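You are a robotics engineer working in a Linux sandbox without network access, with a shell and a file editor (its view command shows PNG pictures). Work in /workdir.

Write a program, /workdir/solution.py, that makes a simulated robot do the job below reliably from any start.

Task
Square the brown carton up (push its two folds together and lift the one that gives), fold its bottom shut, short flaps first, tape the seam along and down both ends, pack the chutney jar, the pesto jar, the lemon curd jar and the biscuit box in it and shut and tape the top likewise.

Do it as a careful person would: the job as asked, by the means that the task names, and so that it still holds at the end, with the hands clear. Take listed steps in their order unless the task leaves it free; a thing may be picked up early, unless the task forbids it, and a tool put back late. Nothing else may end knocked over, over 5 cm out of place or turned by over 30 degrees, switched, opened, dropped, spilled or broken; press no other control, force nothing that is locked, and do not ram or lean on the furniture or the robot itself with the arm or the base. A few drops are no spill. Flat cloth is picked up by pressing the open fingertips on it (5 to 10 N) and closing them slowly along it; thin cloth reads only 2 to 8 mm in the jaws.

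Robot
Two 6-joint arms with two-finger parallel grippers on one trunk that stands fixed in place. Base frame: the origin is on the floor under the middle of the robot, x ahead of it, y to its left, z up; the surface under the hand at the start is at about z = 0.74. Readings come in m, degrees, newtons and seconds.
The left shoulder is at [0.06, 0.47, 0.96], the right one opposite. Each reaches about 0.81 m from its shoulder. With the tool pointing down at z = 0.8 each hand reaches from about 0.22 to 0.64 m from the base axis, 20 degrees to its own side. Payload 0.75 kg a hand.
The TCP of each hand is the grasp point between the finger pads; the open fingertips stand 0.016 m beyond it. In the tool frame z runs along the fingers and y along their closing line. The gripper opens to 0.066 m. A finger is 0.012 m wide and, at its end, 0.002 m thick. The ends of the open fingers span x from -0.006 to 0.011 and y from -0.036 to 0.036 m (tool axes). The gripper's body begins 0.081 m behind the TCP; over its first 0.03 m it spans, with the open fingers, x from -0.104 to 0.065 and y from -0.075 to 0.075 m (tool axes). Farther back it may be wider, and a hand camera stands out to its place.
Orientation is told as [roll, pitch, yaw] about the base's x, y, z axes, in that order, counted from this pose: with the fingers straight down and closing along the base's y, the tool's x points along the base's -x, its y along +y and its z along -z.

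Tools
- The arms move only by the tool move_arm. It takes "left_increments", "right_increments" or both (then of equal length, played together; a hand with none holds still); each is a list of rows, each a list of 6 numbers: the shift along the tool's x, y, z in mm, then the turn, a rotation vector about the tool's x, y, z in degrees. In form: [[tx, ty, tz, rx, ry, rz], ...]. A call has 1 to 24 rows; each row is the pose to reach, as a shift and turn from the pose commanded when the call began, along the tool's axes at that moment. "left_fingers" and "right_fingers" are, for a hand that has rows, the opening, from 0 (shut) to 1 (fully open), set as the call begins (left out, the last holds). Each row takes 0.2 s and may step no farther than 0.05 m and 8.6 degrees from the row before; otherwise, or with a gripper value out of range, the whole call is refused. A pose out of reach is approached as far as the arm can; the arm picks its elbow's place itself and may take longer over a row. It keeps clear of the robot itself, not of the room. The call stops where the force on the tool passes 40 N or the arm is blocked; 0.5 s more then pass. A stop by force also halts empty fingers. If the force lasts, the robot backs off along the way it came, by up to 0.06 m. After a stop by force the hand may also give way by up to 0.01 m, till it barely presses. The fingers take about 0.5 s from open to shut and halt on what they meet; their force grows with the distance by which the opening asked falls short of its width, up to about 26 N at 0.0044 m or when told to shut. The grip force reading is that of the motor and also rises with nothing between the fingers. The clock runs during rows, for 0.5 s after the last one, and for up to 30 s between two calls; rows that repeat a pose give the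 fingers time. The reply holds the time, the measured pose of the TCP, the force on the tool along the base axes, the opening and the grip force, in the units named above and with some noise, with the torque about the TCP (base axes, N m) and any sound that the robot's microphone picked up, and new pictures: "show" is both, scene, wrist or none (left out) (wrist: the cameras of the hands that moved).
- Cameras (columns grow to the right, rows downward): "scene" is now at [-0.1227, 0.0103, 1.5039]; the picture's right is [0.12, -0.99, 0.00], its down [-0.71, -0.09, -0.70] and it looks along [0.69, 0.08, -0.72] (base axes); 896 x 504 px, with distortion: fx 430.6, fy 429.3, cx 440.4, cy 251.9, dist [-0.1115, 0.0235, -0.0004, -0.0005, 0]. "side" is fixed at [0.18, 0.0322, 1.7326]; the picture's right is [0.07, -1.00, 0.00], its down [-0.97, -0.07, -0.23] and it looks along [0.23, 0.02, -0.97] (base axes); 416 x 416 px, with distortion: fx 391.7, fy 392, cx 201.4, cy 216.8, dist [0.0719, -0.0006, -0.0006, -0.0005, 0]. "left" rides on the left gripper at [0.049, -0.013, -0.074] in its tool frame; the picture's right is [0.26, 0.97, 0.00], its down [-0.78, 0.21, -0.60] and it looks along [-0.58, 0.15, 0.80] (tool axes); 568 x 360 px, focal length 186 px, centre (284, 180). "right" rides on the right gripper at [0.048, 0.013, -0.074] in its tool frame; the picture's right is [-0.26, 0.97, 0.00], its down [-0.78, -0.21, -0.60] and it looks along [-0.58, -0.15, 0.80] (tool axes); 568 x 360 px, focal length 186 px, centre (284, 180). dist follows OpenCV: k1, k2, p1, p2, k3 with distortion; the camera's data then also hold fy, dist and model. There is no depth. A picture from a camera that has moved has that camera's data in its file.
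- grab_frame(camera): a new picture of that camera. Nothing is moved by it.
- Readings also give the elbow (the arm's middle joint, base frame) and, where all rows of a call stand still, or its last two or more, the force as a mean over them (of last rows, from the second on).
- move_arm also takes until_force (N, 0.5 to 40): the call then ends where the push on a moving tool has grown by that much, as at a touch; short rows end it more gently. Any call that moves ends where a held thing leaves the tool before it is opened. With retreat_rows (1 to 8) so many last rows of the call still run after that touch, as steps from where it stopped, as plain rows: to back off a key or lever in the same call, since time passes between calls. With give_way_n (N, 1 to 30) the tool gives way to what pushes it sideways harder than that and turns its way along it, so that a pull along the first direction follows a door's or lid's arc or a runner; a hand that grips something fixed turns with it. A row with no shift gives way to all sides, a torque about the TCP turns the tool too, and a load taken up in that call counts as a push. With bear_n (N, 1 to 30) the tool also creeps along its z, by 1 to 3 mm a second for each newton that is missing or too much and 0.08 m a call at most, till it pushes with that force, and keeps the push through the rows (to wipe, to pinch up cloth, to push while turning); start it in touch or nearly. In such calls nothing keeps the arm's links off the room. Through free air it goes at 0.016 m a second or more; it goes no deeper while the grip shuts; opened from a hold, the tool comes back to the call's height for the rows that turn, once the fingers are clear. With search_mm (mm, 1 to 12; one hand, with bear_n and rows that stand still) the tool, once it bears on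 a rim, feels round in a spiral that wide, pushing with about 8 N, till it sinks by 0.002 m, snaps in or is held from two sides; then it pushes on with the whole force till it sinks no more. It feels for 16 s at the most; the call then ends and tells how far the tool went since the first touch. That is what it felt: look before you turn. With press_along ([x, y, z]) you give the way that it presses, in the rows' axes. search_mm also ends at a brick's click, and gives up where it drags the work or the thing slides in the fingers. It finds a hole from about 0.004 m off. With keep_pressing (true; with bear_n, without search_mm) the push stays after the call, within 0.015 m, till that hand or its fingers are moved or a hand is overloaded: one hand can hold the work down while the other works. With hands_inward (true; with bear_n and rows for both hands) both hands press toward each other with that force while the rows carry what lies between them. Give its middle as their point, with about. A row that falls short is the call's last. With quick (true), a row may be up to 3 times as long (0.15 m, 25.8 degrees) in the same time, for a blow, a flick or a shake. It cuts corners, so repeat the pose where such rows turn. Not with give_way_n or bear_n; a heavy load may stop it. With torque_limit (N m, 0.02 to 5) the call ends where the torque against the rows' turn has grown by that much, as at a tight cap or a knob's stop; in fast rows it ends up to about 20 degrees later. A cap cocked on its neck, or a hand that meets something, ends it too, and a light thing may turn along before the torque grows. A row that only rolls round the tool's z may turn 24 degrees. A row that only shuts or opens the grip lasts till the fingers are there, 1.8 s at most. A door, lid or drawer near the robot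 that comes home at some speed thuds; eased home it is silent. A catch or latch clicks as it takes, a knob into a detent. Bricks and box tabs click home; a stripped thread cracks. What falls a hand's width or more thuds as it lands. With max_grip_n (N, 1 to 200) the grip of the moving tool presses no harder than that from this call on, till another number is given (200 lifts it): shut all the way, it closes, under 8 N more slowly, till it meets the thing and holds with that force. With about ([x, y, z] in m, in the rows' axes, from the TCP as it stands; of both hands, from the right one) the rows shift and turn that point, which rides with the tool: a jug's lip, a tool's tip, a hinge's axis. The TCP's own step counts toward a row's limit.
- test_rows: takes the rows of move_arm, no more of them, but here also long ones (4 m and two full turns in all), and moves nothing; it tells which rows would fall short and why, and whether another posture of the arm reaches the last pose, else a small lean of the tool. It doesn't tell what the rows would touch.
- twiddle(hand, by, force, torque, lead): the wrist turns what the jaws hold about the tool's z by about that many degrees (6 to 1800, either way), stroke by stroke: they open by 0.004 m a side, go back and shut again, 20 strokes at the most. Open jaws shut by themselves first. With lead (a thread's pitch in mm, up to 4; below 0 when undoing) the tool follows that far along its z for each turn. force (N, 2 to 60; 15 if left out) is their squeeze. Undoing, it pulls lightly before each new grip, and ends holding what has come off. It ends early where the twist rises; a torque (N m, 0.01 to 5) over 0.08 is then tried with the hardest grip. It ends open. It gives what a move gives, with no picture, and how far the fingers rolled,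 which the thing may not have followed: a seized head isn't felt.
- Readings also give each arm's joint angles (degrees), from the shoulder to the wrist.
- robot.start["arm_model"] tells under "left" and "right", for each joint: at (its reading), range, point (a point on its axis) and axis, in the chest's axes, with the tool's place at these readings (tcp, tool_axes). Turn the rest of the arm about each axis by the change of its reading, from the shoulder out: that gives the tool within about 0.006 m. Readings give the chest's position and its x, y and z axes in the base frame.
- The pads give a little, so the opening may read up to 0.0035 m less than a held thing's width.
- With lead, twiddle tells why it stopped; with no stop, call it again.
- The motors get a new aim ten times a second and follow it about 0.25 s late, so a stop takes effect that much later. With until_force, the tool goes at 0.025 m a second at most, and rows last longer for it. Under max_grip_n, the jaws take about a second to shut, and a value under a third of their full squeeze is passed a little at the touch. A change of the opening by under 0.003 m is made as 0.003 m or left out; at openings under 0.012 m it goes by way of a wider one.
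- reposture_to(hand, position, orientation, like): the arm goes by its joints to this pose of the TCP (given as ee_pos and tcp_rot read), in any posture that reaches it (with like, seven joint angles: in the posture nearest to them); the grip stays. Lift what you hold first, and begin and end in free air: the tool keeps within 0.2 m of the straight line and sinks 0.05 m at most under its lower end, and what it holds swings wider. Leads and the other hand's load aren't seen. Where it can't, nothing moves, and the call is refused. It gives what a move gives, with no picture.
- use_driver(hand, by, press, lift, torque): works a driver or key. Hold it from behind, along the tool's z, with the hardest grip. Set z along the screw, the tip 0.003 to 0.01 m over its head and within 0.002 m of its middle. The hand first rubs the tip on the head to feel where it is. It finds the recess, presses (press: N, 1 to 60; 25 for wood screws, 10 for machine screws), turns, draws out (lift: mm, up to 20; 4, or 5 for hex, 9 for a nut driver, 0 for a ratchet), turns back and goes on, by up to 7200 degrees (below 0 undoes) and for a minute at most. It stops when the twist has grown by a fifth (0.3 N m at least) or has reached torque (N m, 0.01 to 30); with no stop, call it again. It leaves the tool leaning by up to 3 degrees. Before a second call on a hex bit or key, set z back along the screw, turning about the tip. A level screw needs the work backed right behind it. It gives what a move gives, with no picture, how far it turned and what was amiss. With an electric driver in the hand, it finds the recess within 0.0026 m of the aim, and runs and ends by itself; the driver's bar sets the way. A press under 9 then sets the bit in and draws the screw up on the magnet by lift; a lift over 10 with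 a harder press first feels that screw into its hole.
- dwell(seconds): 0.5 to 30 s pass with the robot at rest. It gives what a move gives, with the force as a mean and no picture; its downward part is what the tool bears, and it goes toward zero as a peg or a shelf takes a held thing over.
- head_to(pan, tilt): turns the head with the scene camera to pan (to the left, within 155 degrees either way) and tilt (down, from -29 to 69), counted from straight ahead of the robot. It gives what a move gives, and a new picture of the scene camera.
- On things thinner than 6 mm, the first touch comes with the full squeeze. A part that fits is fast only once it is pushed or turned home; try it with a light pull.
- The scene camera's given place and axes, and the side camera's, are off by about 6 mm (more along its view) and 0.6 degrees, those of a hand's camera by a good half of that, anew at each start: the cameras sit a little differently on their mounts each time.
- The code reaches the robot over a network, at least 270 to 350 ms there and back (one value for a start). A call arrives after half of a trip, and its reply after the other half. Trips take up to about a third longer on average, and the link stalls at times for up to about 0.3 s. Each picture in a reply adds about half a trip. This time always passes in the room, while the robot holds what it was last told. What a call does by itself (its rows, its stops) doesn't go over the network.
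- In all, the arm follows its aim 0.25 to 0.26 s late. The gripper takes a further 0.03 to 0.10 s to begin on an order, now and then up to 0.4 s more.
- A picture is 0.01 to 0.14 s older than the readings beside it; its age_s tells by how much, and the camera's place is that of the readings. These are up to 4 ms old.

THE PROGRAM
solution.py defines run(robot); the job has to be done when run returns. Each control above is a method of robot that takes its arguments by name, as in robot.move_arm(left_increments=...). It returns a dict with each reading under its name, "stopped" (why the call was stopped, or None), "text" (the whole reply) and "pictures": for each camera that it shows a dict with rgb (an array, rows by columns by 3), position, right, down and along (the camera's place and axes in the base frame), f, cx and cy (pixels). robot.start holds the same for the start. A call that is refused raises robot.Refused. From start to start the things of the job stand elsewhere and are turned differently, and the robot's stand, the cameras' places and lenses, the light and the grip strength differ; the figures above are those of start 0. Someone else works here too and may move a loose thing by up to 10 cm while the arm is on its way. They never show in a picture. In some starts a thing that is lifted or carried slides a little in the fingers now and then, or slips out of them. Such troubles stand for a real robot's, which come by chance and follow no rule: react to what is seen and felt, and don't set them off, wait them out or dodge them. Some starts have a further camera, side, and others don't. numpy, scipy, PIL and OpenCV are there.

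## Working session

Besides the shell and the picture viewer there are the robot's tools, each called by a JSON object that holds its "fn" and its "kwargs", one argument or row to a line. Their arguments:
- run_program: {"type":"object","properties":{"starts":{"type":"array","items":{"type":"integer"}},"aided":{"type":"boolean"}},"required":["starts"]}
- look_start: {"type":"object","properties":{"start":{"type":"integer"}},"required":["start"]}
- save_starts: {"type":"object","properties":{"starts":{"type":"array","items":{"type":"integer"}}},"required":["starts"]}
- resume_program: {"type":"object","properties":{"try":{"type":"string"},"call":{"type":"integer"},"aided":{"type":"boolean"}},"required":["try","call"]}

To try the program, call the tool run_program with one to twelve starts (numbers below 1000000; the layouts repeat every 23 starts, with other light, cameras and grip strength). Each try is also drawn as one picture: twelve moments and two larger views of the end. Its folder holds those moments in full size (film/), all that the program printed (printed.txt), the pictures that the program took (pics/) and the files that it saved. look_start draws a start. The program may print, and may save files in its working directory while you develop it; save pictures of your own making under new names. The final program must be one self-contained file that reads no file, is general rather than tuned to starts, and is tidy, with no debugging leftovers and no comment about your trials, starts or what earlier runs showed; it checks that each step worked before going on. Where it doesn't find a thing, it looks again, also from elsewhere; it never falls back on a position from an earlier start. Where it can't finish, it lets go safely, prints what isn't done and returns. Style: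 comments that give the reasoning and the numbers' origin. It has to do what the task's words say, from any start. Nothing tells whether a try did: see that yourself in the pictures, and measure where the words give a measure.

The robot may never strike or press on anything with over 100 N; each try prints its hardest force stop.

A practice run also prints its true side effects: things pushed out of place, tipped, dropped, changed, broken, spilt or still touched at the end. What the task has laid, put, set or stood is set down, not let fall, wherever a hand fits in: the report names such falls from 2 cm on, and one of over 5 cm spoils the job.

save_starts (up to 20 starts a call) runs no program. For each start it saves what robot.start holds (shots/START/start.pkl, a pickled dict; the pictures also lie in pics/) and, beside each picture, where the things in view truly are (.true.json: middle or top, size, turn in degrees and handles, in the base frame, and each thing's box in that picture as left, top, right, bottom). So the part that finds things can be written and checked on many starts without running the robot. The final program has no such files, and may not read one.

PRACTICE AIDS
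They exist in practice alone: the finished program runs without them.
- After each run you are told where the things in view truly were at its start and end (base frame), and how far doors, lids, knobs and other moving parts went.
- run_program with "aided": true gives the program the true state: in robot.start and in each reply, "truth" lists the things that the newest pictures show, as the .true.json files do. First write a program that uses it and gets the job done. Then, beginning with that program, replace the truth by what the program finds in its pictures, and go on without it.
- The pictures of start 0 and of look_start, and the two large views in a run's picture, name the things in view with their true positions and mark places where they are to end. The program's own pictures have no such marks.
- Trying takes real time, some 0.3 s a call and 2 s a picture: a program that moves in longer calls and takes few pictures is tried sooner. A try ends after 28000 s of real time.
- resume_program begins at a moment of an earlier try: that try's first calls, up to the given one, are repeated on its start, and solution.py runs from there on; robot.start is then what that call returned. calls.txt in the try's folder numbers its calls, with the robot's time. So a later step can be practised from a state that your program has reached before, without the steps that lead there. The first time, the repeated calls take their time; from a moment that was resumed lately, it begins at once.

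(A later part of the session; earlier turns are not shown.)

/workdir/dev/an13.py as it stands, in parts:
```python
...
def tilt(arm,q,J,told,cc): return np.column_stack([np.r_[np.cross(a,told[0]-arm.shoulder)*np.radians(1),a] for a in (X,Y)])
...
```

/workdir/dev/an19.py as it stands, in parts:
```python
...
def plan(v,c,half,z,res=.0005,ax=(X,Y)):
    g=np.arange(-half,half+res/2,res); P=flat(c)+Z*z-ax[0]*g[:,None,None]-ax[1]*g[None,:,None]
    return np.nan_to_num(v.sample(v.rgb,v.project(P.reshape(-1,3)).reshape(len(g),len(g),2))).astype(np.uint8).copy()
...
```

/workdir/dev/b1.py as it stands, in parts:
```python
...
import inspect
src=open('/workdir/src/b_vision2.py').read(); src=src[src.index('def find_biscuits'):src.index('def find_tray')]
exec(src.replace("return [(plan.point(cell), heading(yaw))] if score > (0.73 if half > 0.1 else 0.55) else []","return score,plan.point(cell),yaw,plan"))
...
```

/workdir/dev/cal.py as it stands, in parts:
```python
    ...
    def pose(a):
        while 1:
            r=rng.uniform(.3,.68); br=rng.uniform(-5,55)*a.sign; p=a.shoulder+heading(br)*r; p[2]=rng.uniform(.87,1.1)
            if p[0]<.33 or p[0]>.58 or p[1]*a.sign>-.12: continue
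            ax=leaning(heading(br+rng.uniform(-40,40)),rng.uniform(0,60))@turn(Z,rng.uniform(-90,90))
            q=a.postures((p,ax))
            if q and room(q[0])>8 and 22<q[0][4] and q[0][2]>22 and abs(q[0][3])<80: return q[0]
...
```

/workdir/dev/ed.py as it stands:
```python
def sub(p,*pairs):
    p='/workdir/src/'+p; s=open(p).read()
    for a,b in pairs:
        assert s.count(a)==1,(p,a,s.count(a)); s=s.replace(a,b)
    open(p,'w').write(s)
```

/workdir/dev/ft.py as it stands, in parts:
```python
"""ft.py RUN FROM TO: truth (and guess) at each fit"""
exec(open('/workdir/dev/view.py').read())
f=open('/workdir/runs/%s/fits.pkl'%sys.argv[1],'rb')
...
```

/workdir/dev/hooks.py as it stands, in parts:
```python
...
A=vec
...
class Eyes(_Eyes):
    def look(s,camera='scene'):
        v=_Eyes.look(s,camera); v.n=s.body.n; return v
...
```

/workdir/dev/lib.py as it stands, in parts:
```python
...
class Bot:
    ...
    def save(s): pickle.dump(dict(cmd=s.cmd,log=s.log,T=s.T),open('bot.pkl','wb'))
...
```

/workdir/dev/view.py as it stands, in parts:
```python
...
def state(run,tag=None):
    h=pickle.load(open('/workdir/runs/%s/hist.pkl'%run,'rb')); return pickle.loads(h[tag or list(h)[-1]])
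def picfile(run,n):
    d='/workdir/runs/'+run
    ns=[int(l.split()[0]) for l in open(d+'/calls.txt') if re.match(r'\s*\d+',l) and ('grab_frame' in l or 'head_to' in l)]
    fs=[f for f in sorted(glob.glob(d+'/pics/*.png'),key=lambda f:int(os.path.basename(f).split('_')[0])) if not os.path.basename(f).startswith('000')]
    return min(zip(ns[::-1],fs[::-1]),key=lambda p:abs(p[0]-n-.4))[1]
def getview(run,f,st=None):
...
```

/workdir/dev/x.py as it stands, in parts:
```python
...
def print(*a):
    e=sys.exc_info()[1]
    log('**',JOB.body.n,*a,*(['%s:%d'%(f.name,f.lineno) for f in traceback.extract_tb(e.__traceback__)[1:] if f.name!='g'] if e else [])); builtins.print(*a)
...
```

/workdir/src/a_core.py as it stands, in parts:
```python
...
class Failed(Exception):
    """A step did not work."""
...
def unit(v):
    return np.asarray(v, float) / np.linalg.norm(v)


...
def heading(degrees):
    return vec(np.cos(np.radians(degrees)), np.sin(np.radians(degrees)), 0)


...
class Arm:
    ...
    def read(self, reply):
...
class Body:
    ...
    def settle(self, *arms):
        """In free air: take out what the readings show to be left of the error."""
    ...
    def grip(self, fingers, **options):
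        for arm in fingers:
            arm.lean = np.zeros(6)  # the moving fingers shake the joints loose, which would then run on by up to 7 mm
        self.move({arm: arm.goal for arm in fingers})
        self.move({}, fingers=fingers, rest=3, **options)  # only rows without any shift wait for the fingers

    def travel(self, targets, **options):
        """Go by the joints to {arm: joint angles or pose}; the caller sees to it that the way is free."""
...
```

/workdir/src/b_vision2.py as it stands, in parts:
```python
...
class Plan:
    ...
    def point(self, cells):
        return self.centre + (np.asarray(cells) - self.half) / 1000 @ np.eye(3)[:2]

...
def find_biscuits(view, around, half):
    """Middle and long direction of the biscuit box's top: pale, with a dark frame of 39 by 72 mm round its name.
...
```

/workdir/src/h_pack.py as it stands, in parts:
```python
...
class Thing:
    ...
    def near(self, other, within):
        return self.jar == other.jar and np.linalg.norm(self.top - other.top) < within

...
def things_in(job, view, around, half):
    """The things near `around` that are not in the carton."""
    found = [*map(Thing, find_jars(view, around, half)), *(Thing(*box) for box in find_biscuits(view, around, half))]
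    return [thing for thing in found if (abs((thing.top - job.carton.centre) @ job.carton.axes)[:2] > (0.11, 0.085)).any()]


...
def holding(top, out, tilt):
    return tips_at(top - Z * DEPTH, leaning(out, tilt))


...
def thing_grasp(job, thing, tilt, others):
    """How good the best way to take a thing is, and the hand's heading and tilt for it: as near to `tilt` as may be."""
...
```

```bash
cd /workdir && ls && wc -l src/*.py && cat src/h_pack.py
```

```text
L
TR
TS
TT
TU
__pycache__
dev
mk.sh
old
pics
runs
shots
solution.py
src
start0
v
   373 src/a_core.py
   318 src/b_vision.py
   150 src/b_vision2.py
   201 src/c_room.py
   398 src/d_square.py
   264 src/e_flaps.py
   319 src/f_tape.py
   110 src/g_turn.py
   192 src/h_pack.py
    82 src/z_run.py
  2407 total


# ----------------------------------------------------------------------------
# Packing, by the left hand.
# ----------------------------------------------------------------------------
# Places in the carton: along and across from its middle, then the hand's heading from the seam's, its tilt and
# its roll.  Found by a search for the widest gap (9 mm) between things, fingers, gripper and boards.
JAR_SLOTS = (-0.059, -0.015, -37, 12, -7), (-0.021, 0.034, -95, 21, -1), (0.059, 0.033, -93, 15, 9)
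BISCUIT_SLOT = 0.022, -0.033, 1, -1, -9
DEPTH = 0.018  # of the fingertips below a thing's top


class Thing:
    """A jar, or with `way` for its long direction the biscuit box; `top` is the middle of its top."""

    def __init__(self, top, way=None):
        self.top, self.way = top, way
        self.jar = way is None
        self.width, self.height = JAR if self.jar else BISCUITS

    def near(self, other, within):
        return self.jar == other.jar and np.linalg.norm(self.top - other.top) < within

    def posts(self):
        ends = [self.top] if self.jar else np.linspace(self.top - self.way * 0.025, self.top + self.way * 0.025, 3)
        return posts(ends, 0.027, self.top[2])


def things_in(job, view, around, half):
    """The things near `around` that are not in the carton."""
    found = [*map(Thing, find_jars(view, around, half)), *(Thing(*box) for box in find_biscuits(view, around, half))]
    return [thing for thing in found if (abs((thing.top - job.carton.centre) @ job.carton.axes)[:2] > (0.11, 0.085)).any()]


def sight_things(job):
    """The things still to pack, nearest to the left shoulder first.

    A thing counts once two pictures agree on its place; a pattern on the table shifts between them.
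    """
    left, middle = job.body.left, job.tray.mean(0)
    things, seen, packed = [], [], sum(thing.jar for thing in job.packed)
    for swing, back in ((0, 0.14), (25, 0.1), (0, 0.2), (-25, 0.1), (0, 0.05), (25, 0.18)):
        out = turn(Z, swing) @ unit(flat(middle - left.shoulder))
        job.body.travel({left: tips_at(flat(middle) - out * back + Z * 1.0, leaning(out, 10))}, fingers={left: 1})
        found = things_in(job, job.eyes.look("left"), middle, 0.27)
        for thing in found:
            if any(thing.near(other, 0.007) for other in seen):
                things = [other for other in things if not thing.near(other, 0.04)] + [thing]
        seen += found
        if len(things) + len(job.packed) >= 4 and sum(thing.jar for thing in things) + packed == 3:
            break
    return sorted(things, key=lambda thing: np.linalg.norm(thing.top - left.shoulder))


def holding(top, out, tilt):
    return tips_at(top - Z * DEPTH, leaning(out, tilt))


def elbow_room(job, pose, others):
    obstacles = np.vstack([NOTHING, *(other.posts() for other in others)])
    return min(0.012, *(leeway(job.body.left, (pose[0] + Z * up, pose[1]), obstacles, job.carton) for up in (0, 0.03)))


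def thing_grasp(job, thing, tilt, others):
    """How good the best way to take a thing is, and the hand's heading and tilt for it: as near to `tilt` as may be."""
    out = bearing(thing.top - job.body.left.shoulder)
    yaws = range(-60, 61, 10) if thing.jar else [wrap(bearing(thing.way) - out, 180)]
    return max((elbow_room(job, holding(thing.top, heading(out + yaw), lean), others)
                - 0.0004 * abs(lean - tilt) - 0.00003 * abs(yaw - 10), out + yaw, lean)
               for yaw in yaws for lean in range(tilt - 6, 58, 3))


def take_thing(job, thing, tilt, others):
    """Look again from ever closer, and grip.  Returns the hand's heading and tilt."""
    body, left = job.body, job.body.left
    _, yaw, lean = thing_grasp(job, thing, tilt, others)
    for stand_off in (0.09, 0.05):
        point, axes = holding(thing.top, heading(yaw), lean)
        over = point + unit(Z - axes[:, 2]) * stand_off, axes
        body.travel({left: over}, fingers={left: 1})
        body.settle(left)
        seen = [other for other in things_in(job, job.eyes.look("left"), thing.top, 0.08) if thing.near(other, 0.025)]
        if not seen:
            raise Failed("a thing is no longer where it was")
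        thing.top, thing.way = seen[0].top, seen[0].way
        if not thing.jar:
            yaw += wrap(bearing(thing.way) - yaw, 180)
    body.move({left: holding(thing.top, heading(yaw), lean)}, step=0.012)
    body.grip({left: 0}, max_grip_n=200 if thing.jar else 12)  # a hard grip would dent the biscuit box
    job.carried = thing, left.goal
    check_hold(left, thing)
    return yaw, lean


def check_hold(arm, thing):
    if abs(arm.gap + 0.0015 - thing.width) > 0.004:
        raise Failed("the left hand has no proper hold of what it is to pack")


def stand(job):
    """Let go of the thing that the left hand has stood on the tray."""
    body, left = job.body, job.body.left
    body.grip({left: 1}, max_grip_n=200)
    job.carried = None
    body.move({left: left.shifted(unit(Z - left.goal[1][:, 2]) * 0.06)})


def put_back(job):
    """Bring the carried thing back to where it was taken, if it is still in the hand."""
    body, left = job.body, job.body.left
    thing, (point, axes) = job.carried
    if left.gap > thing.width / 2:
        if np.linalg.norm(left.goal[0] - point) > 0.02:
            body.move({left: [(flat(left.goal[0]) + Z * 1.0, left.goal[1]), (flat(point) + Z * 1.0, axes)]}, step=0.015)
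            body.place({left: (point + Z * 0.03, axes)}, step=0.015)
            body.feel({left: -Z}, 0.04, lag=0.003)
    stand(job)


def bring_nearer(job, thing, tilt, others):
    """A far thing is only reached with a slanting hand: stand it on the tray's emptied part to take it anew."""
    body, left = job.body, job.body.left
    # A heavy jar is taken with slant to spare: at full stretch the joints' friction can read as 40 N.
    yaw, lean = take_thing(job, thing, tilt + 18 * thing.jar, others)
    obstacles = np.vstack([NOTHING, *(other.posts() for other in others)])

    def merit(top):
        return min(thing_grasp(job, Thing(top, thing.way), tilt, others)[0], distance(top[None] - Z, obstacles) - 0.035,
                   elbow_room(job, holding(top, heading(yaw), lean), others))

    top = max(flat(midline(job.tray, 0.12, 9)) + Z * thing.top[2], key=merit)
    body.move({left: left.shifted(Z * 0.02)}, step=0.007)
    body.move({left: holding(top + Z * 0.02, heading(yaw), lean)}, step=0.02)
    body.move({left: holding(top, heading(yaw), lean)}, step=0.008)
    stand(job)
    thing.top = top


def put_in(job, thing, slot):
    """Carry the held thing over the spread flaps and set it down in its place."""
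    body, left = job.body, job.body.left
    along, across, yaw, tilt, roll = slot

    def hand(up):
        carton = squared(job.carton)
        lean = carton.axes @ turn(Z, yaw) @ turn(X, roll)
        floor = TABLE + 2 * BOARD + 0.001 + thing.width / 2 * abs(np.sin(np.radians(roll)))
        foot = flat(carton.centre) + carton.axes @ vec(along, across, floor + up)
        return tips_at(foot + lean @ Z * (thing.height - DEPTH), lean @ leaning(-X, tilt))

    middle = flat(job.carton.centre)
    near = unit(flat(left.shoulder - middle))
    body.move({left: [left.shifted(Z * 0.04), left.shifted(Z * 0.1 + unit(flat(left.shoulder - left.tips)) * 0.03)]}, step=0.015)
    check_hold(left, thing)
    body.move({left: [(middle + near * 0.22 + Z * 1.0, left.goal[1]), (middle + near * 0.08 + Z * 1.0, hand(0)[1])]}, step=0.02)
    if astray(job.locate(STANDING), for_packing(job)) > 0.03:
        raise Failed("the carton has been moved")
    middle = flat(job.carton.centre)
    body.move({left: (middle * 0.3 + flat(hand(0)[0]) * 0.7 + Z * 0.95, hand(0)[1])}, step=0.015)
    body.place({left: hand(0.085)}, step=0.012)
    check_hold(left, thing)
    body.move({left: hand(0.012)}, step=0.01)
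    body.feel({left: -Z}, 0.024, lag=0.003)
    left.take_stock()  # or the pressing hand would drop onto the thing next to it
    with contextlib.suppress(Stopped):
        body.grip({left: min(1, (thing.width + 0.009) / 0.066)}, max_grip_n=200)
    if left.gap < thing.width + 0.002:
        raise Failed("the fingers do not open inside the carton")
    job.packed.append(thing)
    job.carried = None
    body.move({left: [left.shifted(Z * 0.02 - left.goal[1][:, 2] * 0.02), ((middle + flat(hand(0)[0])) / 2 + Z * 0.94, hand(0)[1]),
                      (middle + near * 0.08 + Z * 0.97, hand(0)[1])]}, step=0.012)
    body.move({left: (middle + near * 0.18 + Z * 1.02, hand(0)[1])})


def pack_next(job):
    things = sight_things(job)
    if not things:
        raise Failed("not all things to pack are to be seen")
    thing, *others = things
    slot = JAR_SLOTS[sum(other.jar for other in job.packed)] if thing.jar else BISCUIT_SLOT
    if thing_grasp(job, thing, slot[3], others)[2] > slot[3] + 6:
        bring_nearer(job, thing, slot[3], others)
    take_thing(job, thing, slot[3], others)
    put_in(job, thing, slot)


def pack(job):
    draw_to(job, for_packing(job))
    while len(job.packed) < 4:
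        pack_next(job)
    job.body.travel({job.body.left: PARKED})
```

```bash
cd /workdir && ./TR 135_start162 560 600; cat dev/pic.py; cat dev/view.py
```

```text
560 put_in:2296 l(284 -60 803) lag(1 -1 3) F(4 -4 4) g50.0
561 put_in:2296 l(284 -61 803) lag(1 -0 -1) F(2 -1 7) g50.0
562 put_in:2296 l(283 -63 803) lag(1 2 -5) F(3 -3 13) g50.0
563 put_in:2299 l(283 -63 803) lag(-0 -0 -0) F(-4 8 0) g50.0
564 put_in:2299 l(283 -63 804) lag(0 -0 -1) F(-6 8 -1) g61.2
565 put_in:2304 l(303 17 953) lag(-1 -0 2) F(7 -10 -0) g61.2
566 put_in:2306 l(254 105 1005) lag(-0 0 -0) F(5 -8 0) g61.2
567 sight_things:2177 l(469 249 999) lag(-0 -1 1) F(-5 3 -1)
569 sight_things:2177 l(489 188 999) lag(3 -0 1) F(-8 5 -5)
571 take_thing:2213 l(672 215 869) lag(2 -1 1) F(-10 6 1)
572 take_thing:2214 l(675 214 870) lag(-1 -0 1) F(-13 7 1)
574 take_thing:2213 l(688 218 833) lag(-0 1 -0) F(-13 8 1)
575 take_thing:2214 l(689 218 833) lag(-0 0 -0) F(-6 3 1)
577 let_go:2350 l(686 219 827) lag(2 -1 5) F(15 -8 -3) r(296 -271 1066) lag(0 -0 -0) F(-1 -2 -2) g45.8
578 let_go:2353 l(655 206 999) lag(2 1 9) F(-6 6 -4)
579 let_go:2356 l(298 268 1065) lag(0 2 1) F(6 -4 2)
581 let_go:2356 r(299 -269 1065) lag(-0 -1 0) F(-4 -4 -4) g45.8
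584 sight_things:2177 l(467 248 999) lag(1 -0 1) F(-7 3 -3)
586 sight_things:2177 l(492 187 998) lag(-0 1 2) F(-8 6 -3)
588 take_thing:2213 l(673 215 869) lag(1 -2 1) F(-11 7 1)
589 take_thing:2214 l(676 215 871) lag(-2 -1 -0) F(-12 8 0)
591 take_thing:2213 l(689 219 833) lag(-1 1 -0) F(-13 6 1)
592 take_thing:2214 l(689 218 834) lag(-1 1 -1) F(15 -10 -4)
594 let_go:2350 l(689 218 834) lag(0 0 -1) F(5 -3 -1) r(299 -269 1066) lag(-0 0 -0) F(0 1 1) g45.8
595 let_go:2353 l(656 207 1005) lag(2 0 3) F(-13 9 -4)
596 let_go:2356 l(300 270 1066) lag(-1 -0 -0) F(5 -4 2)
598 let_go:2356 r(299 -270 1066) lag(-0 -0 -1) F(2 3 2) g45.8
"""pic.py RUN:call[:cam] ... -> v/m.png ; env CROP, SC, COLS. Picture of that call (log numbering)."""
import sys,glob,os,re,json
from PIL import Image,ImageDraw
crop=tuple(map(int,os.environ.get('CROP','280,130,620,400').split(','))); sc=float(os.environ.get('SC',1.5)); cols=int(os.environ.get('COLS',3))
ims=[]
for a in sys.argv[1:]:
    run,ns=a.split(':'); d='/workdir/runs/'+run
    calls=[l for l in open(d+'/calls.txt') if re.match(r'\s*\d+',l)]
    ns_=[int(l.split()[0]) for l in calls if 'grab_frame' in l or 'head_to' in l]
    fs=[f for f in sorted(glob.glob(d+'/pics/*.png'),key=lambda f:int(os.path.basename(f).split('_')[0])) if not os.path.basename(f).startswith('000')]
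    pics=list(zip(ns_[::-1],fs[::-1]))
    for n in map(int,ns.split(',')):
        t,f=min(pics,key=lambda p:abs(p[0]-n-.4))
        im=Image.open(f).convert('RGB'); k=sc
        if 'scene' in f: im=im.crop(crop)
        else: k=sc*(crop[2]-crop[0])/im.width
        im=im.resize((int(im.width*k),int(im.height*k)),Image.LANCZOS); ImageDraw.Draw(im).text((3,3),'%s #%d %s'%(run,n,os.path.basename(f)[:-4]),fill=(0,0,255)); ims.append(im)
w=max(i.width for i in ims);h=max(i.height for i in ims)
W=Image.new('RGB',(w*min(cols,len(ims)),h*((len(ims)+cols-1)//cols)))
for k,i in enumerate(ims): W.paste(i,(k%cols*w,k//cols*h))
W.save('/workdir/v/m.png'); print(W.size)
"""exec'd: getview(run, file) with that run's calibration"""
exec(open('/workdir/dev/dry.py').read())
import json
_v=open('/workdir/dev/vis.py').read(); exec(_v[_v.index('def loadpic'):_v.index('def true_carton')]); exec(_v[_v.index('def draw'):_v.index('def campose')])
MOUNT={'left':(A(.049,-.013,-.074),np.column_stack([(.26,.97,0),(-.78,.21,-.6),(-.58,.15,.8)])),'right':(A(.048,.013,-.074),np.column_stack([(-.26,.97,0),(-.78,-.21,-.6),(-.58,-.15,.8)]))}
def state(run,tag=None):
    h=pickle.load(open('/workdir/runs/%s/hist.pkl'%run,'rb')); return pickle.loads(h[tag or list(h)[-1]])
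def picfile(run,n):
    d='/workdir/runs/'+run
    ns=[int(l.split()[0]) for l in open(d+'/calls.txt') if re.match(r'\s*\d+',l) and ('grab_frame' in l or 'head_to' in l)]
    fs=[f for f in sorted(glob.glob(d+'/pics/*.png'),key=lambda f:int(os.path.basename(f).split('_')[0])) if not os.path.basename(f).startswith('000')]
    return min(zip(ns[::-1],fs[::-1]),key=lambda p:abs(p[0]-n-.4))[1]
def getview(run,f,st=None):
    st=st or state(run)
    if isinstance(f,int): f=picfile(run,f)
    elif '/' not in f: f='/workdir/runs/%s/pics/%s.png'%(run,f)
    cam=f[:-4].split('_')[-1]; pic=loadpic(f); arm=None
    if cam!='scene':
        arm=Arm(cam); m,M=MOUNT[cam]; R=Rotation.from_matrix(np.column_stack([pic['right'],pic['down'],pic['along']])@np.linalg.inv(M)).as_matrix()
        arm.told=A(*pic['position'])-R@m,R; q=arm.postures(arm.told); arm.told_joints=q[0] if q else arm.postures(arm.within_reach(arm.told))[0]
        arm.offsets=st['errors'][cam][6:]; arm.pose=arm.corrected(arm.told,arm.told_joints,arm.offsets)
    v=View(pic,cam,arm); v.pose=v.corrected(st['errors'][cam]); return v
```

```bash
cd /workdir && cat src/b_vision2.py; CROP=0,0,568,360 SC=1 COLS=2 python3 dev/pic.py 135_start162:568,570,573,576
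```

```text
# ----------------------------------------------------------------------------
# The other things.  Each is sought in a plan: the picture as it would fall on the level of the thing's top.
# ----------------------------------------------------------------------------
TRAY_FLOOR = TABLE + 0.004
JAR = vec(0.052, 0.069)  # width between the jaws, height
BISCUITS = vec(0.045, 0.06)


class Plan:
    """A square of `half` metres around `centre` at 1 mm a pixel; rows run along x, columns along y."""

    def __init__(self, view, centre, half):
        self.half = round(half * 1000)
        self.centre = centre
        cells = np.indices((2 * self.half + 1,) * 2).reshape(2, -1).T
        pixels = view.project(self.point(cells)).reshape(2 * self.half + 1, -1, 2)
        self.log = np.log(np.nan_to_num(view.sample(view.rgb, pixels)) + 6)
        self.red, self.green, self.blue = np.moveaxis(self.log, 2, 0)

    def point(self, cells):
        return self.centre + (np.asarray(cells) - self.half) / 1000 @ np.eye(3)[:2]

    def blobs(self, mask, least):
        """Middle, long direction, length and width of each patch of at least `least` square millimetres."""
        labels, count = ndimage.label(cv2.morphologyEx(mask.astype(np.uint8), cv2.MORPH_OPEN, np.ones((3, 3))))
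        for label in 1 + np.flatnonzero(np.bincount(labels.ravel(), minlength=count + 1)[1:] >= least):
            points = self.point(np.argwhere(labels == label))
            way = np.linalg.eigh(np.cov(points.T))[1][:, 2]
            across = np.cross(Z, way)
            ends = np.percentile(points @ np.column_stack([way, across]), (0.5, 99.5), axis=0)
            yield way * ends[:, 0].mean() + across * ends[:, 1].mean() + Z * self.centre[2], way, *(ends[1] - ends[0])


def best_cell(score):
    return np.array(np.unravel_index(score.argmax(), score.shape))


def find_jars(view, around, half):
    """The middles of the lids: even discs of 24 mm radius, golden or glaring, with an edge all round."""
    plan = Plan(view, flat(around) + Z * (TRAY_FLOOR + JAR[1]), half)
    smooth = cv2.GaussianBlur(plan.log, (0, 0), 1)

    def step(way, inner, outer):
        ends = [cv2.warpAffine(smooth, np.column_stack([np.eye(2), way[:2] * radius]), smooth.shape[:2])
                for radius in (inner, outer)]
        change = np.linalg.norm(ends[1] - ends[0], axis=2)
        return change / (change + 0.2)

    ways = [heading(angle) for angle in range(0, 360, 15)]
    edges = np.sort([step(way, 22, 26) for way in ways], axis=0)
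    rough = np.mean([step(way, 14, 18) for way in ways[::2]], axis=0)
    tint, orange = plan.red - plan.blue, plan.red - plan.green
    gold = (tint > 0.2) & (orange > -0.12) & (orange < 0.33 * tint) | (plan.green > np.log(view.glare))
    score = (edges.mean(0) + edges[:8].mean(0) - rough) / 2 * cv2.blur(gold.astype(np.float32), (31, 31)) ** 2
    found = []
    while score.max() > (0.36 if half > 0.1 else 0.3):
        cell = best_cell(score)
        found.append(plan.point(cell))
        cv2.circle(score, cell[::-1].tolist(), 45, 0, -1)
    return found


def find_biscuits(view, around, half):
    """Middle and long direction of the biscuit box's top: pale, with a dark frame of 39 by 72 mm round its name.

    Glare and blur take most of the frame's contrast, so only its shape counts.  It matches by over 0.8, and
    nothing else by 0.7; from close by and aslant it may be 0.6, but then it is known where to look.
    """
    plan = Plan(view, flat(around) + Z * (TRAY_FLOOR + BISCUITS[1]), half)
    pale = (plan.red - plan.blue < 0.28) & (plan.green < np.maximum(plan.red + 0.1, plan.blue)) & (plan.blue > np.log(100))
    layers = np.dstack([cv2.GaussianBlur(plan.blue, (0, 0), 1.4), pale]).astype(np.float32)
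    rows, columns = abs(np.mgrid[-39:40, -20:21])
    frame = np.exp(-(np.maximum(rows - 36, columns - 19.3) / 3) ** 2)
    pattern = -np.float32(frame + 0.25 * np.exp(-(rows / 9) ** 2 - (columns / 13) ** 2))

    def match(yaw):
        turning = cv2.getRotationMatrix2D((plan.half,) * 2, -yaw, 1)
        light, white = cv2.split(cv2.warpAffine(layers, turning, layers.shape[:2]))
        steps = []
        for axis, size, edge in ((0, (30, 3), 36), (1, (3, 62), 19)):
            line = cv2.blur(light, size)
            steps += [np.roll(line, sign * (edge - 7), axis) - np.roll(line, sign * edge, axis) for sign in (1, -1)]
        shape = np.pad(cv2.matchTemplate(light, pattern, cv2.TM_CCOEFF_NORMED), ((39, 39), (20, 20)))
        score = shape * np.clip(np.min(steps, 0) / 0.04, 0, 1) * cv2.blur(white, (29, 61)) ** 2
        cell = best_cell(score)
        return score.max(), yaw, (cv2.invertAffineTransform(turning) @ (*cell[::-1], 1))[::-1]

    rough = max(map(match, range(-90, 90, 6)), key=lambda entry: entry[0])[1]
    score, yaw, cell = max(map(match, range(rough - 4, rough + 5)), key=lambda entry: entry[0])
    return [(plan.point(cell), heading(yaw))] if score > (0.73 if half > 0.1 else 0.55) else []


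def find_tray(view):
    """Points round the rim of the green tray."""
    plan = Plan(view, vec(0.5, 0.15, TABLE + 0.01), 0.36)
    green = (plan.green - plan.red > 0.15) & (plan.green - plan.blue > 0.05)
    green = ndimage.binary_opening(green, iterations=2)
    labels = ndimage.label(ndimage.maximum_filter(green, 61))[0] * green  # what stands on it cuts it in pieces
    cells = np.argwhere(labels == 1 + np.bincount(labels.ravel(), minlength=2)[1:].argmax())
    return rim(plan.point(cv2.boxPoints(cv2.minAreaRect(cells.astype(np.float32))))) if len(cells) > 3000 else None


def rim(corners):
    return np.vstack([np.linspace(a, b, 20) for a, b in zip(corners, np.roll(corners, 1, 0))])


# The front end of the tape gun's handle, the way from there to its nose, and the side that it lies on:
# 1 with the roll up, as it is laid out, -1 with the roll down, 0 on edge.
Gun = collections.namedtuple("Gun", "front nose side")


def reds(view, around, half):
    """The red patches on the table, and all points that are red or orange.

    The log ratio of red to green is 1.0 on the gun's handle and hub, 0.4 on its roll and 0.2 on card.  From afar
    the handle's flank shows too, so the plan is drawn at half its height; from close above, at its top.
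    """
    plan = Plan(view, flat(around) + Z * (TABLE + (0.04 if view.arm else 0.029)), half)
    warmth = plan.red - plan.green
    return list(plan.blobs((warmth > 0.33) & (plan.green - plan.blue < 0.5 * warmth), 400)), plan.point(np.argwhere(warmth > 0.33))


def find_red(view, around, half):
    """The largest red patch: some part of the gun's handle or hub shows however it lies."""
    return max(reds(view, around, half)[0], key=lambda patch: patch[2] * patch[3], default=[None])[0]


def find_gun(view, around, half):
    """The tape gun, by its handle (21 by 131 mm, but its front may be hidden) and the roll ahead of it, 30 mm to the left."""
    patches, warm = reds(view, around, half)
    for middle, way, length, width in patches:
        ends = []
        for nose in (way, -way):
            ahead, left = (warm - middle) @ nose, (warm - middle) @ np.cross(Z, nose)
            ends.append((nose, left[(abs(ahead - 0.125) < 0.04) & (abs(left) < 0.08)]))
        nose, roll = max(ends, key=lambda end: len(end[1]))
        if 0.095 < length < 0.175 and width < 0.07 and len(roll) > 400:
            front = middle + nose * (max(length / 2, 0.128 - length / 2) if view.arm else 0.066)
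            return Gun(front, nose, int(np.clip(roll.mean() / 0.017, -1, 1)))
    return None


def find_table_edge(view):
    """How far ahead the table begins: coming toward the robot, the first darkening right across it."""
    plan = Plan(view, vec(0.25, -0.1, TABLE), 0.3)
    pale = np.where(plan.red - plan.blue < 0.25, plan.blue, np.nan)
    drop = np.nanmedian(pale[238:388] - plan.blue[230:380], axis=1)
    return plan.point((234 + np.flatnonzero(drop > 0.2).max(initial=0), 0))[0]
(1136, 720)
```

View /workdir/v/m.png

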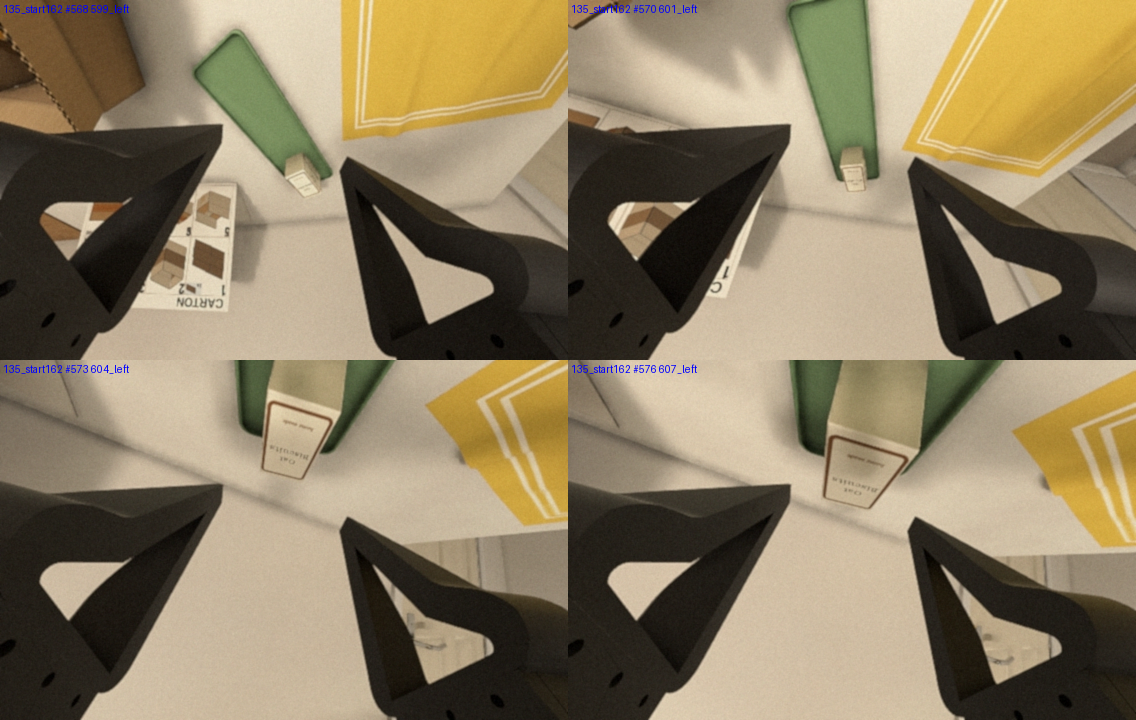

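```bash
cd /workdir && cat > /tmp/a.py <<'E'
exec(open('/workdir/dev/view.py').read())
import inspect
run='135_start162'
st=state(run,'pack')
src=open('/workdir/src/b_vision2.py').read()
s=src[src.index('def find_biscuits'):src.index('def find_tray')]
s=s.replace("        return score.max(), yaw,","        DBG[yaw]=(shape[tuple(cell)],np.array(steps)[:,cell[0],cell[1]],cv2.blur(white,(29,61))[tuple(cell)],shape.max())\n        return score.max(), yaw,").replace("    return [(plan.point","    print(score,yaw,plan.point(cell),DBG[yaw]); PL.append((plan,pale))\n    return [(plan.point")
DBG={};PL=[]
exec(s)
for c in (568,570,573,576,590,593,607,610):
    v=getview(run,c,st); print(c,picfile(run,c)[-14:],end=' ')
    find_biscuits(v,A(.704,.231,.8),0.08)
ims=[np.hstack([np.clip(np.exp(p.log)-6,0,255).astype(np.uint8),np.dstack([m*255]*3).astype(np.uint8)]) for p,m in PL]
Image.fromarray(np.vstack([np.hstack(ims[i:i+2]) for i in (0,2,4,6)])).resize((161*4*2,161*4*2)).save('/workdir/v/m.png')
E
python3 /tmp/a.py
```

```text
568 s/599_left.png 0.873568 19 [0.705 0.226 0.804] (np.float32(0.873568), array([0.096, 0.1  , 0.166, 0.192], dtype=float32), np.float32(1.0), np.float32(0.873568))
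570 s/601_left.png 0.7619711 20 [0.704 0.225 0.804] (np.float32(0.7619711), array([0.105, 0.086, 0.224, 0.178], dtype=float32), np.float32(1.0), np.float32(0.7619711))
573 s/604_left.png 0.8207241 20 [0.704 0.225 0.804] (np.float32(0.8207241), array([0.365, 0.139, 0.402, 0.319], dtype=float32), np.float32(1.0), np.float32(0.8207241))
576 s/607_left.png 0.5246754 18 [0.702 0.224 0.804] (np.float32(0.53247035), array([0.228, 0.042, 0.349, 0.286], dtype=float32), np.float32(0.9926534), np.float32(0.5456725))
590 s/622_left.png 0.8109956 20 [0.704 0.225 0.804] (np.float32(0.8109956), array([0.365, 0.143, 0.413, 0.296], dtype=float32), np.float32(1.0), np.float32(0.8109956))
593 s/625_left.png 0.5350376 20 [0.702 0.224 0.804] (np.float32(0.5442079), array([0.18 , 0.07 , 0.395, 0.304], dtype=float32), np.float32(0.9915388), np.float32(0.56453735))
607 s/639_left.png 0.8185293 20 [0.704 0.225 0.804] (np.float32(0.8185293), array([0.381, 0.138, 0.412, 0.312], dtype=float32), np.float32(1.0), np.float32(0.8185293))
610 s/642_left.png 0.5437898 18 [0.703 0.224 0.804] (np.float32(0.5531933), array([0.262, 0.044, 0.342, 0.303], dtype=float32), np.float32(0.9914643), np.float32(0.55488175))Traceback (most recent call last):
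  File "/tmp/a.py", line 14, in <module>
    Image.fromarray(np.vstack([np.hstack(ims[i:i+2]) for i in (0,2,4,6)])).resize((161*4*2,161*4*2)).save('/workdir/v/m.png')
    ^^^^^
NameError: name 'Image' is not defined. Did you mean: 'ndimage'?
```

View /workdir/v/m.png

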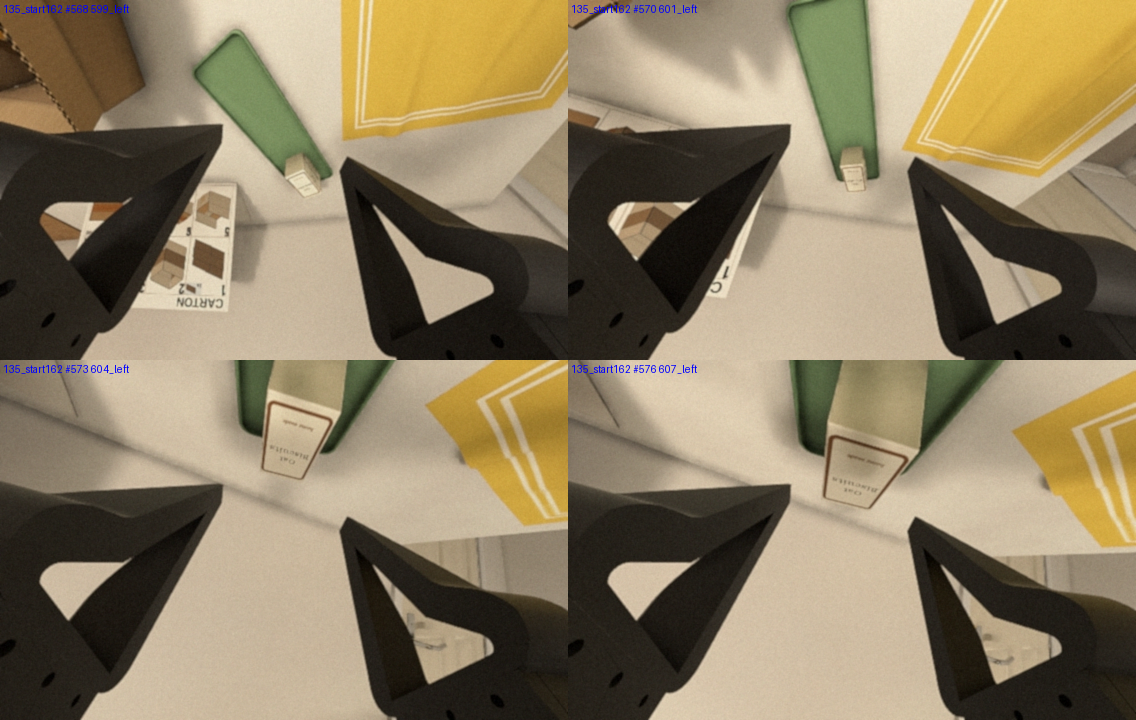

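```bash
cd /workdir && cat > /tmp/a.py <<'E'
exec(open('/workdir/dev/view.py').read())
import re,glob
src=open('/workdir/src/b_vision2.py').read()
s=src[src.index('def find_biscuits'):src.index('def find_tray')]
s=s.replace("(view, around, half)","(view, around, half,dz=0)").replace("BISCUITS[1])","BISCUITS[1]+dz)").replace("    return [(plan.point","    return score,yaw,plan.point(cell)\n    return [(plan.point")
exec(s)
run='135_start162'
st=state(run,'pack')
for c in (570,573,576):
    v=getview(run,c,st); print(c,v.pose[0].round(3))
    for dz in (-.012,-.008,-.004,0,.004,.008):
        r=find_biscuits(v,A(.704,.231,.8),0.08,dz); print('  ',dz,round(float(r[0]),2),r[1],r[2].round(4))
E
python3 /tmp/a.py; grep -n "truth\|true" runs/135_start162/log.txt | head -5; sed -n 1,60p src/z_run.py
```

```text
570 [0.428 0.18  1.076]
   -0.012 0.75 19 [0.716 0.226 0.792]
   -0.008 0.76 19 [0.712 0.225 0.796]
   -0.004 0.77 19 [0.708 0.225 0.8  ]
   0 0.76 20 [0.704 0.225 0.804]
   0.004 0.75 20 [0.7   0.224 0.808]
   0.008 0.73 19 [0.696 0.223 0.812]
573 [0.592 0.173 0.904]
   -0.012 0.54 17 [0.716 0.229 0.792]
   -0.008 0.73 20 [0.711 0.228 0.796]
   -0.004 0.83 20 [0.708 0.226 0.8  ]
   0 0.82 20 [0.704 0.225 0.804]
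   0.004 0.69 21 [0.693 0.22  0.808]
   0.008 0.71 21 [0.689 0.219 0.812]
576 [0.606 0.176 0.867]
   -0.012 0.44 12 [0.726 0.236 0.792]
   -0.008 0.44 16 [0.713 0.229 0.796]
   -0.004 0.62 19 [0.708 0.227 0.8  ]
   0 0.52 18 [0.702 0.224 0.804]
   0.004 0.47 18 [0.712 0.264 0.808]
   0.008 0.5 14 [0.704 0.258 0.812]


# ----------------------------------------------------------------------------
# The job.
# ----------------------------------------------------------------------------
def let_go(job):
    """Set down whatever is held, and bring the hands clear."""
    body = job.body
    left, right = body.arms
    for arm in body.arms:
        arm.take_stock()
        arm.lost = True  # an overloaded arm gives way without saying so
    if job.aloft:
        arms, job.aloft = job.aloft, ()
        body.feel(dict.fromkeys(arms, -Z), 0.12, lag=0.005)
    if job.carried:
        put_back(job)
    gun = job.gun_home and holds_gun(right)
    if gun:
        side = job.carton.side
        body.move({right: [right.shifted(Z * 0.05 + side * 0.05), right.shifted(Z * 0.09 + side * 0.18)]}, step=0.012)
    else:
        right.nose, right.load = Z * TIP, (0.0, Z)
    free = [left] if gun else body.arms
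    body.move({}, fingers={arm: 0.5 if holds_card(arm) else min(arm.gap / 0.066, 1) for arm in free}, rest=3)
    low = [arm for arm in free if arm.tips[2] < 1.0]
    if low:
        body.move({arm: [backed(arm.goal, 0.03), (flat(backed(arm.goal, 0.05)[0]) + Z * 1.02, arm.goal[1])] for arm in low},
                  step=0.015)
    for arm in free:
        body.travel({arm: PARKED})
    if gun:
        return_gun(job)


def look_again(job, stage):
    """Find out what a mishap has made of the carton."""
    carton = job.carton
    if stage is square_up:
        upright = standing(carton.centre, unit(flat(carton.along)))
        job.relocate(*((lying(*flat_frame(carton), corner), LYING) for corner in (2, 28)),
                     *((upright.but(corner=corner), STANDING) for corner in (30, 60, 85)))
    elif stage is turn_over:
        job.relocate((carton, TAPED))
    elif stage is not get_ready:
        # Seen edge on, a long flap hardly shows: only those angles are tried that it can have sprung back to.
        sprung = np.minimum(carton.upper[2:], carton.upper[2:] * 0.55)
        options = carton.upper, (50, 50, *sprung), (85, 85, *sprung), (*carton.upper[:2], -22, -22), -22
        job.relocate(*((carton.but(upper=upper), STANDING) for upper in options))


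STAGES = ((get_ready, "finding the things"), (square_up, "squaring the carton up"),
          (seal, "shutting and taping the bottom"), (turn_over, "turning the carton upright"),
          (spread_flaps, "spreading the top flaps"), (pack, "packing"), (seal, "shutting and taping the top"))
TRIES = 6


def see_through(job, stage, name):
    """Do a stage, beginning it anew after a mishap.  Tells whether it is done."""
    mishaps = Failed, job.body.robot.Refused
```

```bash
cd /workdir && cp -r src old/src_135b 2>/dev/null; python3 - <<'E'
exec(open('/workdir/dev/ed.py').read())
sub('h_pack.py',('''def take_thing(job, thing, tilt, others):
    """Look again from ever closer, and grip.  Returns the hand's heading and tilt."""
    body, left = job.body, job.body.left
    _, yaw, lean = thing_grasp(job, thing, tilt, others)
    for stand_off in (0.09, 0.05):
        point, axes = holding(thing.top, heading(yaw), lean)
        over = point + unit(Z - axes[:, 2]) * stand_off, axes
        body.travel({left: over}, fingers={left: 1})
        body.settle(left)
        seen = [other for other in things_in(job, job.eyes.look("left"), thing.top, 0.08) if thing.near(other, 0.025)]
        if not seen:
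            raise Failed("a thing is no longer where it was")
        thing.top, thing.way = seen[0].top, seen[0].way
        if not thing.jar:
''','''def look_closely(job, thing, grasp, stand_offs):
    """Correct a thing's place from the first of these distances before the grasp at which the hand's camera knows it."""
    body, left = job.body, job.body.left
    point, axes = grasp
    for stand_off in stand_offs:
        body.travel({left: (point + unit(Z - axes[:, 2]) * stand_off, axes)}, fingers={left: 1})
        body.settle(left)
        for other in things_in(job, job.eyes.look("left"), thing.top, 0.08):
            if thing.near(other, 0.025):
                thing.top, thing.way = other.top, other.way
                return
    raise Failed("a thing is no longer where it was")


def take_thing(job, thing, tilt, others):
    """Look again from ever closer, and grip.  Returns the hand's heading and tilt."""
    body, left = job.body, job.body.left
    _, yaw, lean = thing_grasp(job, thing, tilt, others)
    # From very close and aslant, a few millimetres' error in height distort the plan: then the hand backs off again.
    for stand_offs in ((0.09, 0.12), (0.05, 0.07, 0.09)):
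        look_closely(job, thing, holding(thing.top, heading(yaw), lean), stand_offs)
        if not thing.jar:
'''))
E
cat dev/u10.py; cat dev/x.py; cat mk.sh; ./L 135_start162 "== pack"
```

```text
WATCH=('lay_tape',)
LAST=3
_run=run
def rest(job):
    lay_tape(job); return_gun(job)
    if not check_tape(job): raise Failed('not covered')
def run(robot): _run(robot,resume=('131_start138','lay_tape',2,[rest]))
WATCH=()
def marked(name):
    f=globals()[name]
    def g(job,*a):
        job.mark(name+"'"*sum(t.rstrip("'")==name for t in job.hist)); return f(job,*a)
    g.__name__=name; globals()[name]=g; return f,g
_m=dict(marked(n) for n in 'get_ready square_up lift_tube fold_flaps fold_short_flaps fold_left_flap fold_right_flap take_gun lay_tape check_tape turn_over spread_flaps pack let_go'.split())
STAGES=tuple((_m.get(s,s),n) for s,n in STAGES)
def print(*a):
    e=sys.exc_info()[1]
    log('**',JOB.body.n,*a,*(['%s:%d'%(f.name,f.lineno) for f in traceback.extract_tb(e.__traceback__)[1:] if f.name!='g'] if e else [])); builtins.print(*a)
def run(robot,resume=None):
    """resume=(run, mark, index of the stage, steps to finish that stage with)"""
    global JOB; JOB=job=Job(robot); first=0
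    try:
        if resume:
            job.restore(*resume[:2]); first=resume[2]
            if len(resume)>3:
                try:
                    for s in resume[3]: s(job)
                    first+=1
                except Failed as e: print(e); let_go(job); look_again(job,STAGES[first][0])
        for stage,name in STAGES[first:LAST]:
            if not see_through(job,stage,name): print('NOT DONE',name); break
        else: print('ALL DONE')
    except Exception as e: print('CRASH',repr(e))
    job.mark('end'); job.peek('end')
    if QUIET: job.body.call('head_to',pan=150,tilt=-25)
LAST=None; QUIET=True
#!/bin/bash
cd /workdir; cat src/*.py dev/hooks.py "$@" > solution.py; python3 -m py_compile solution.py
---- 135_start162
== pack call 474 t 808
== pack' call 583 t 1006
== pack'' call 600 t 1035
== pack''' call 617 t 1064
== pack'''' call 634 t 1094
== pack''''' call 651 t 1123
23:20
```

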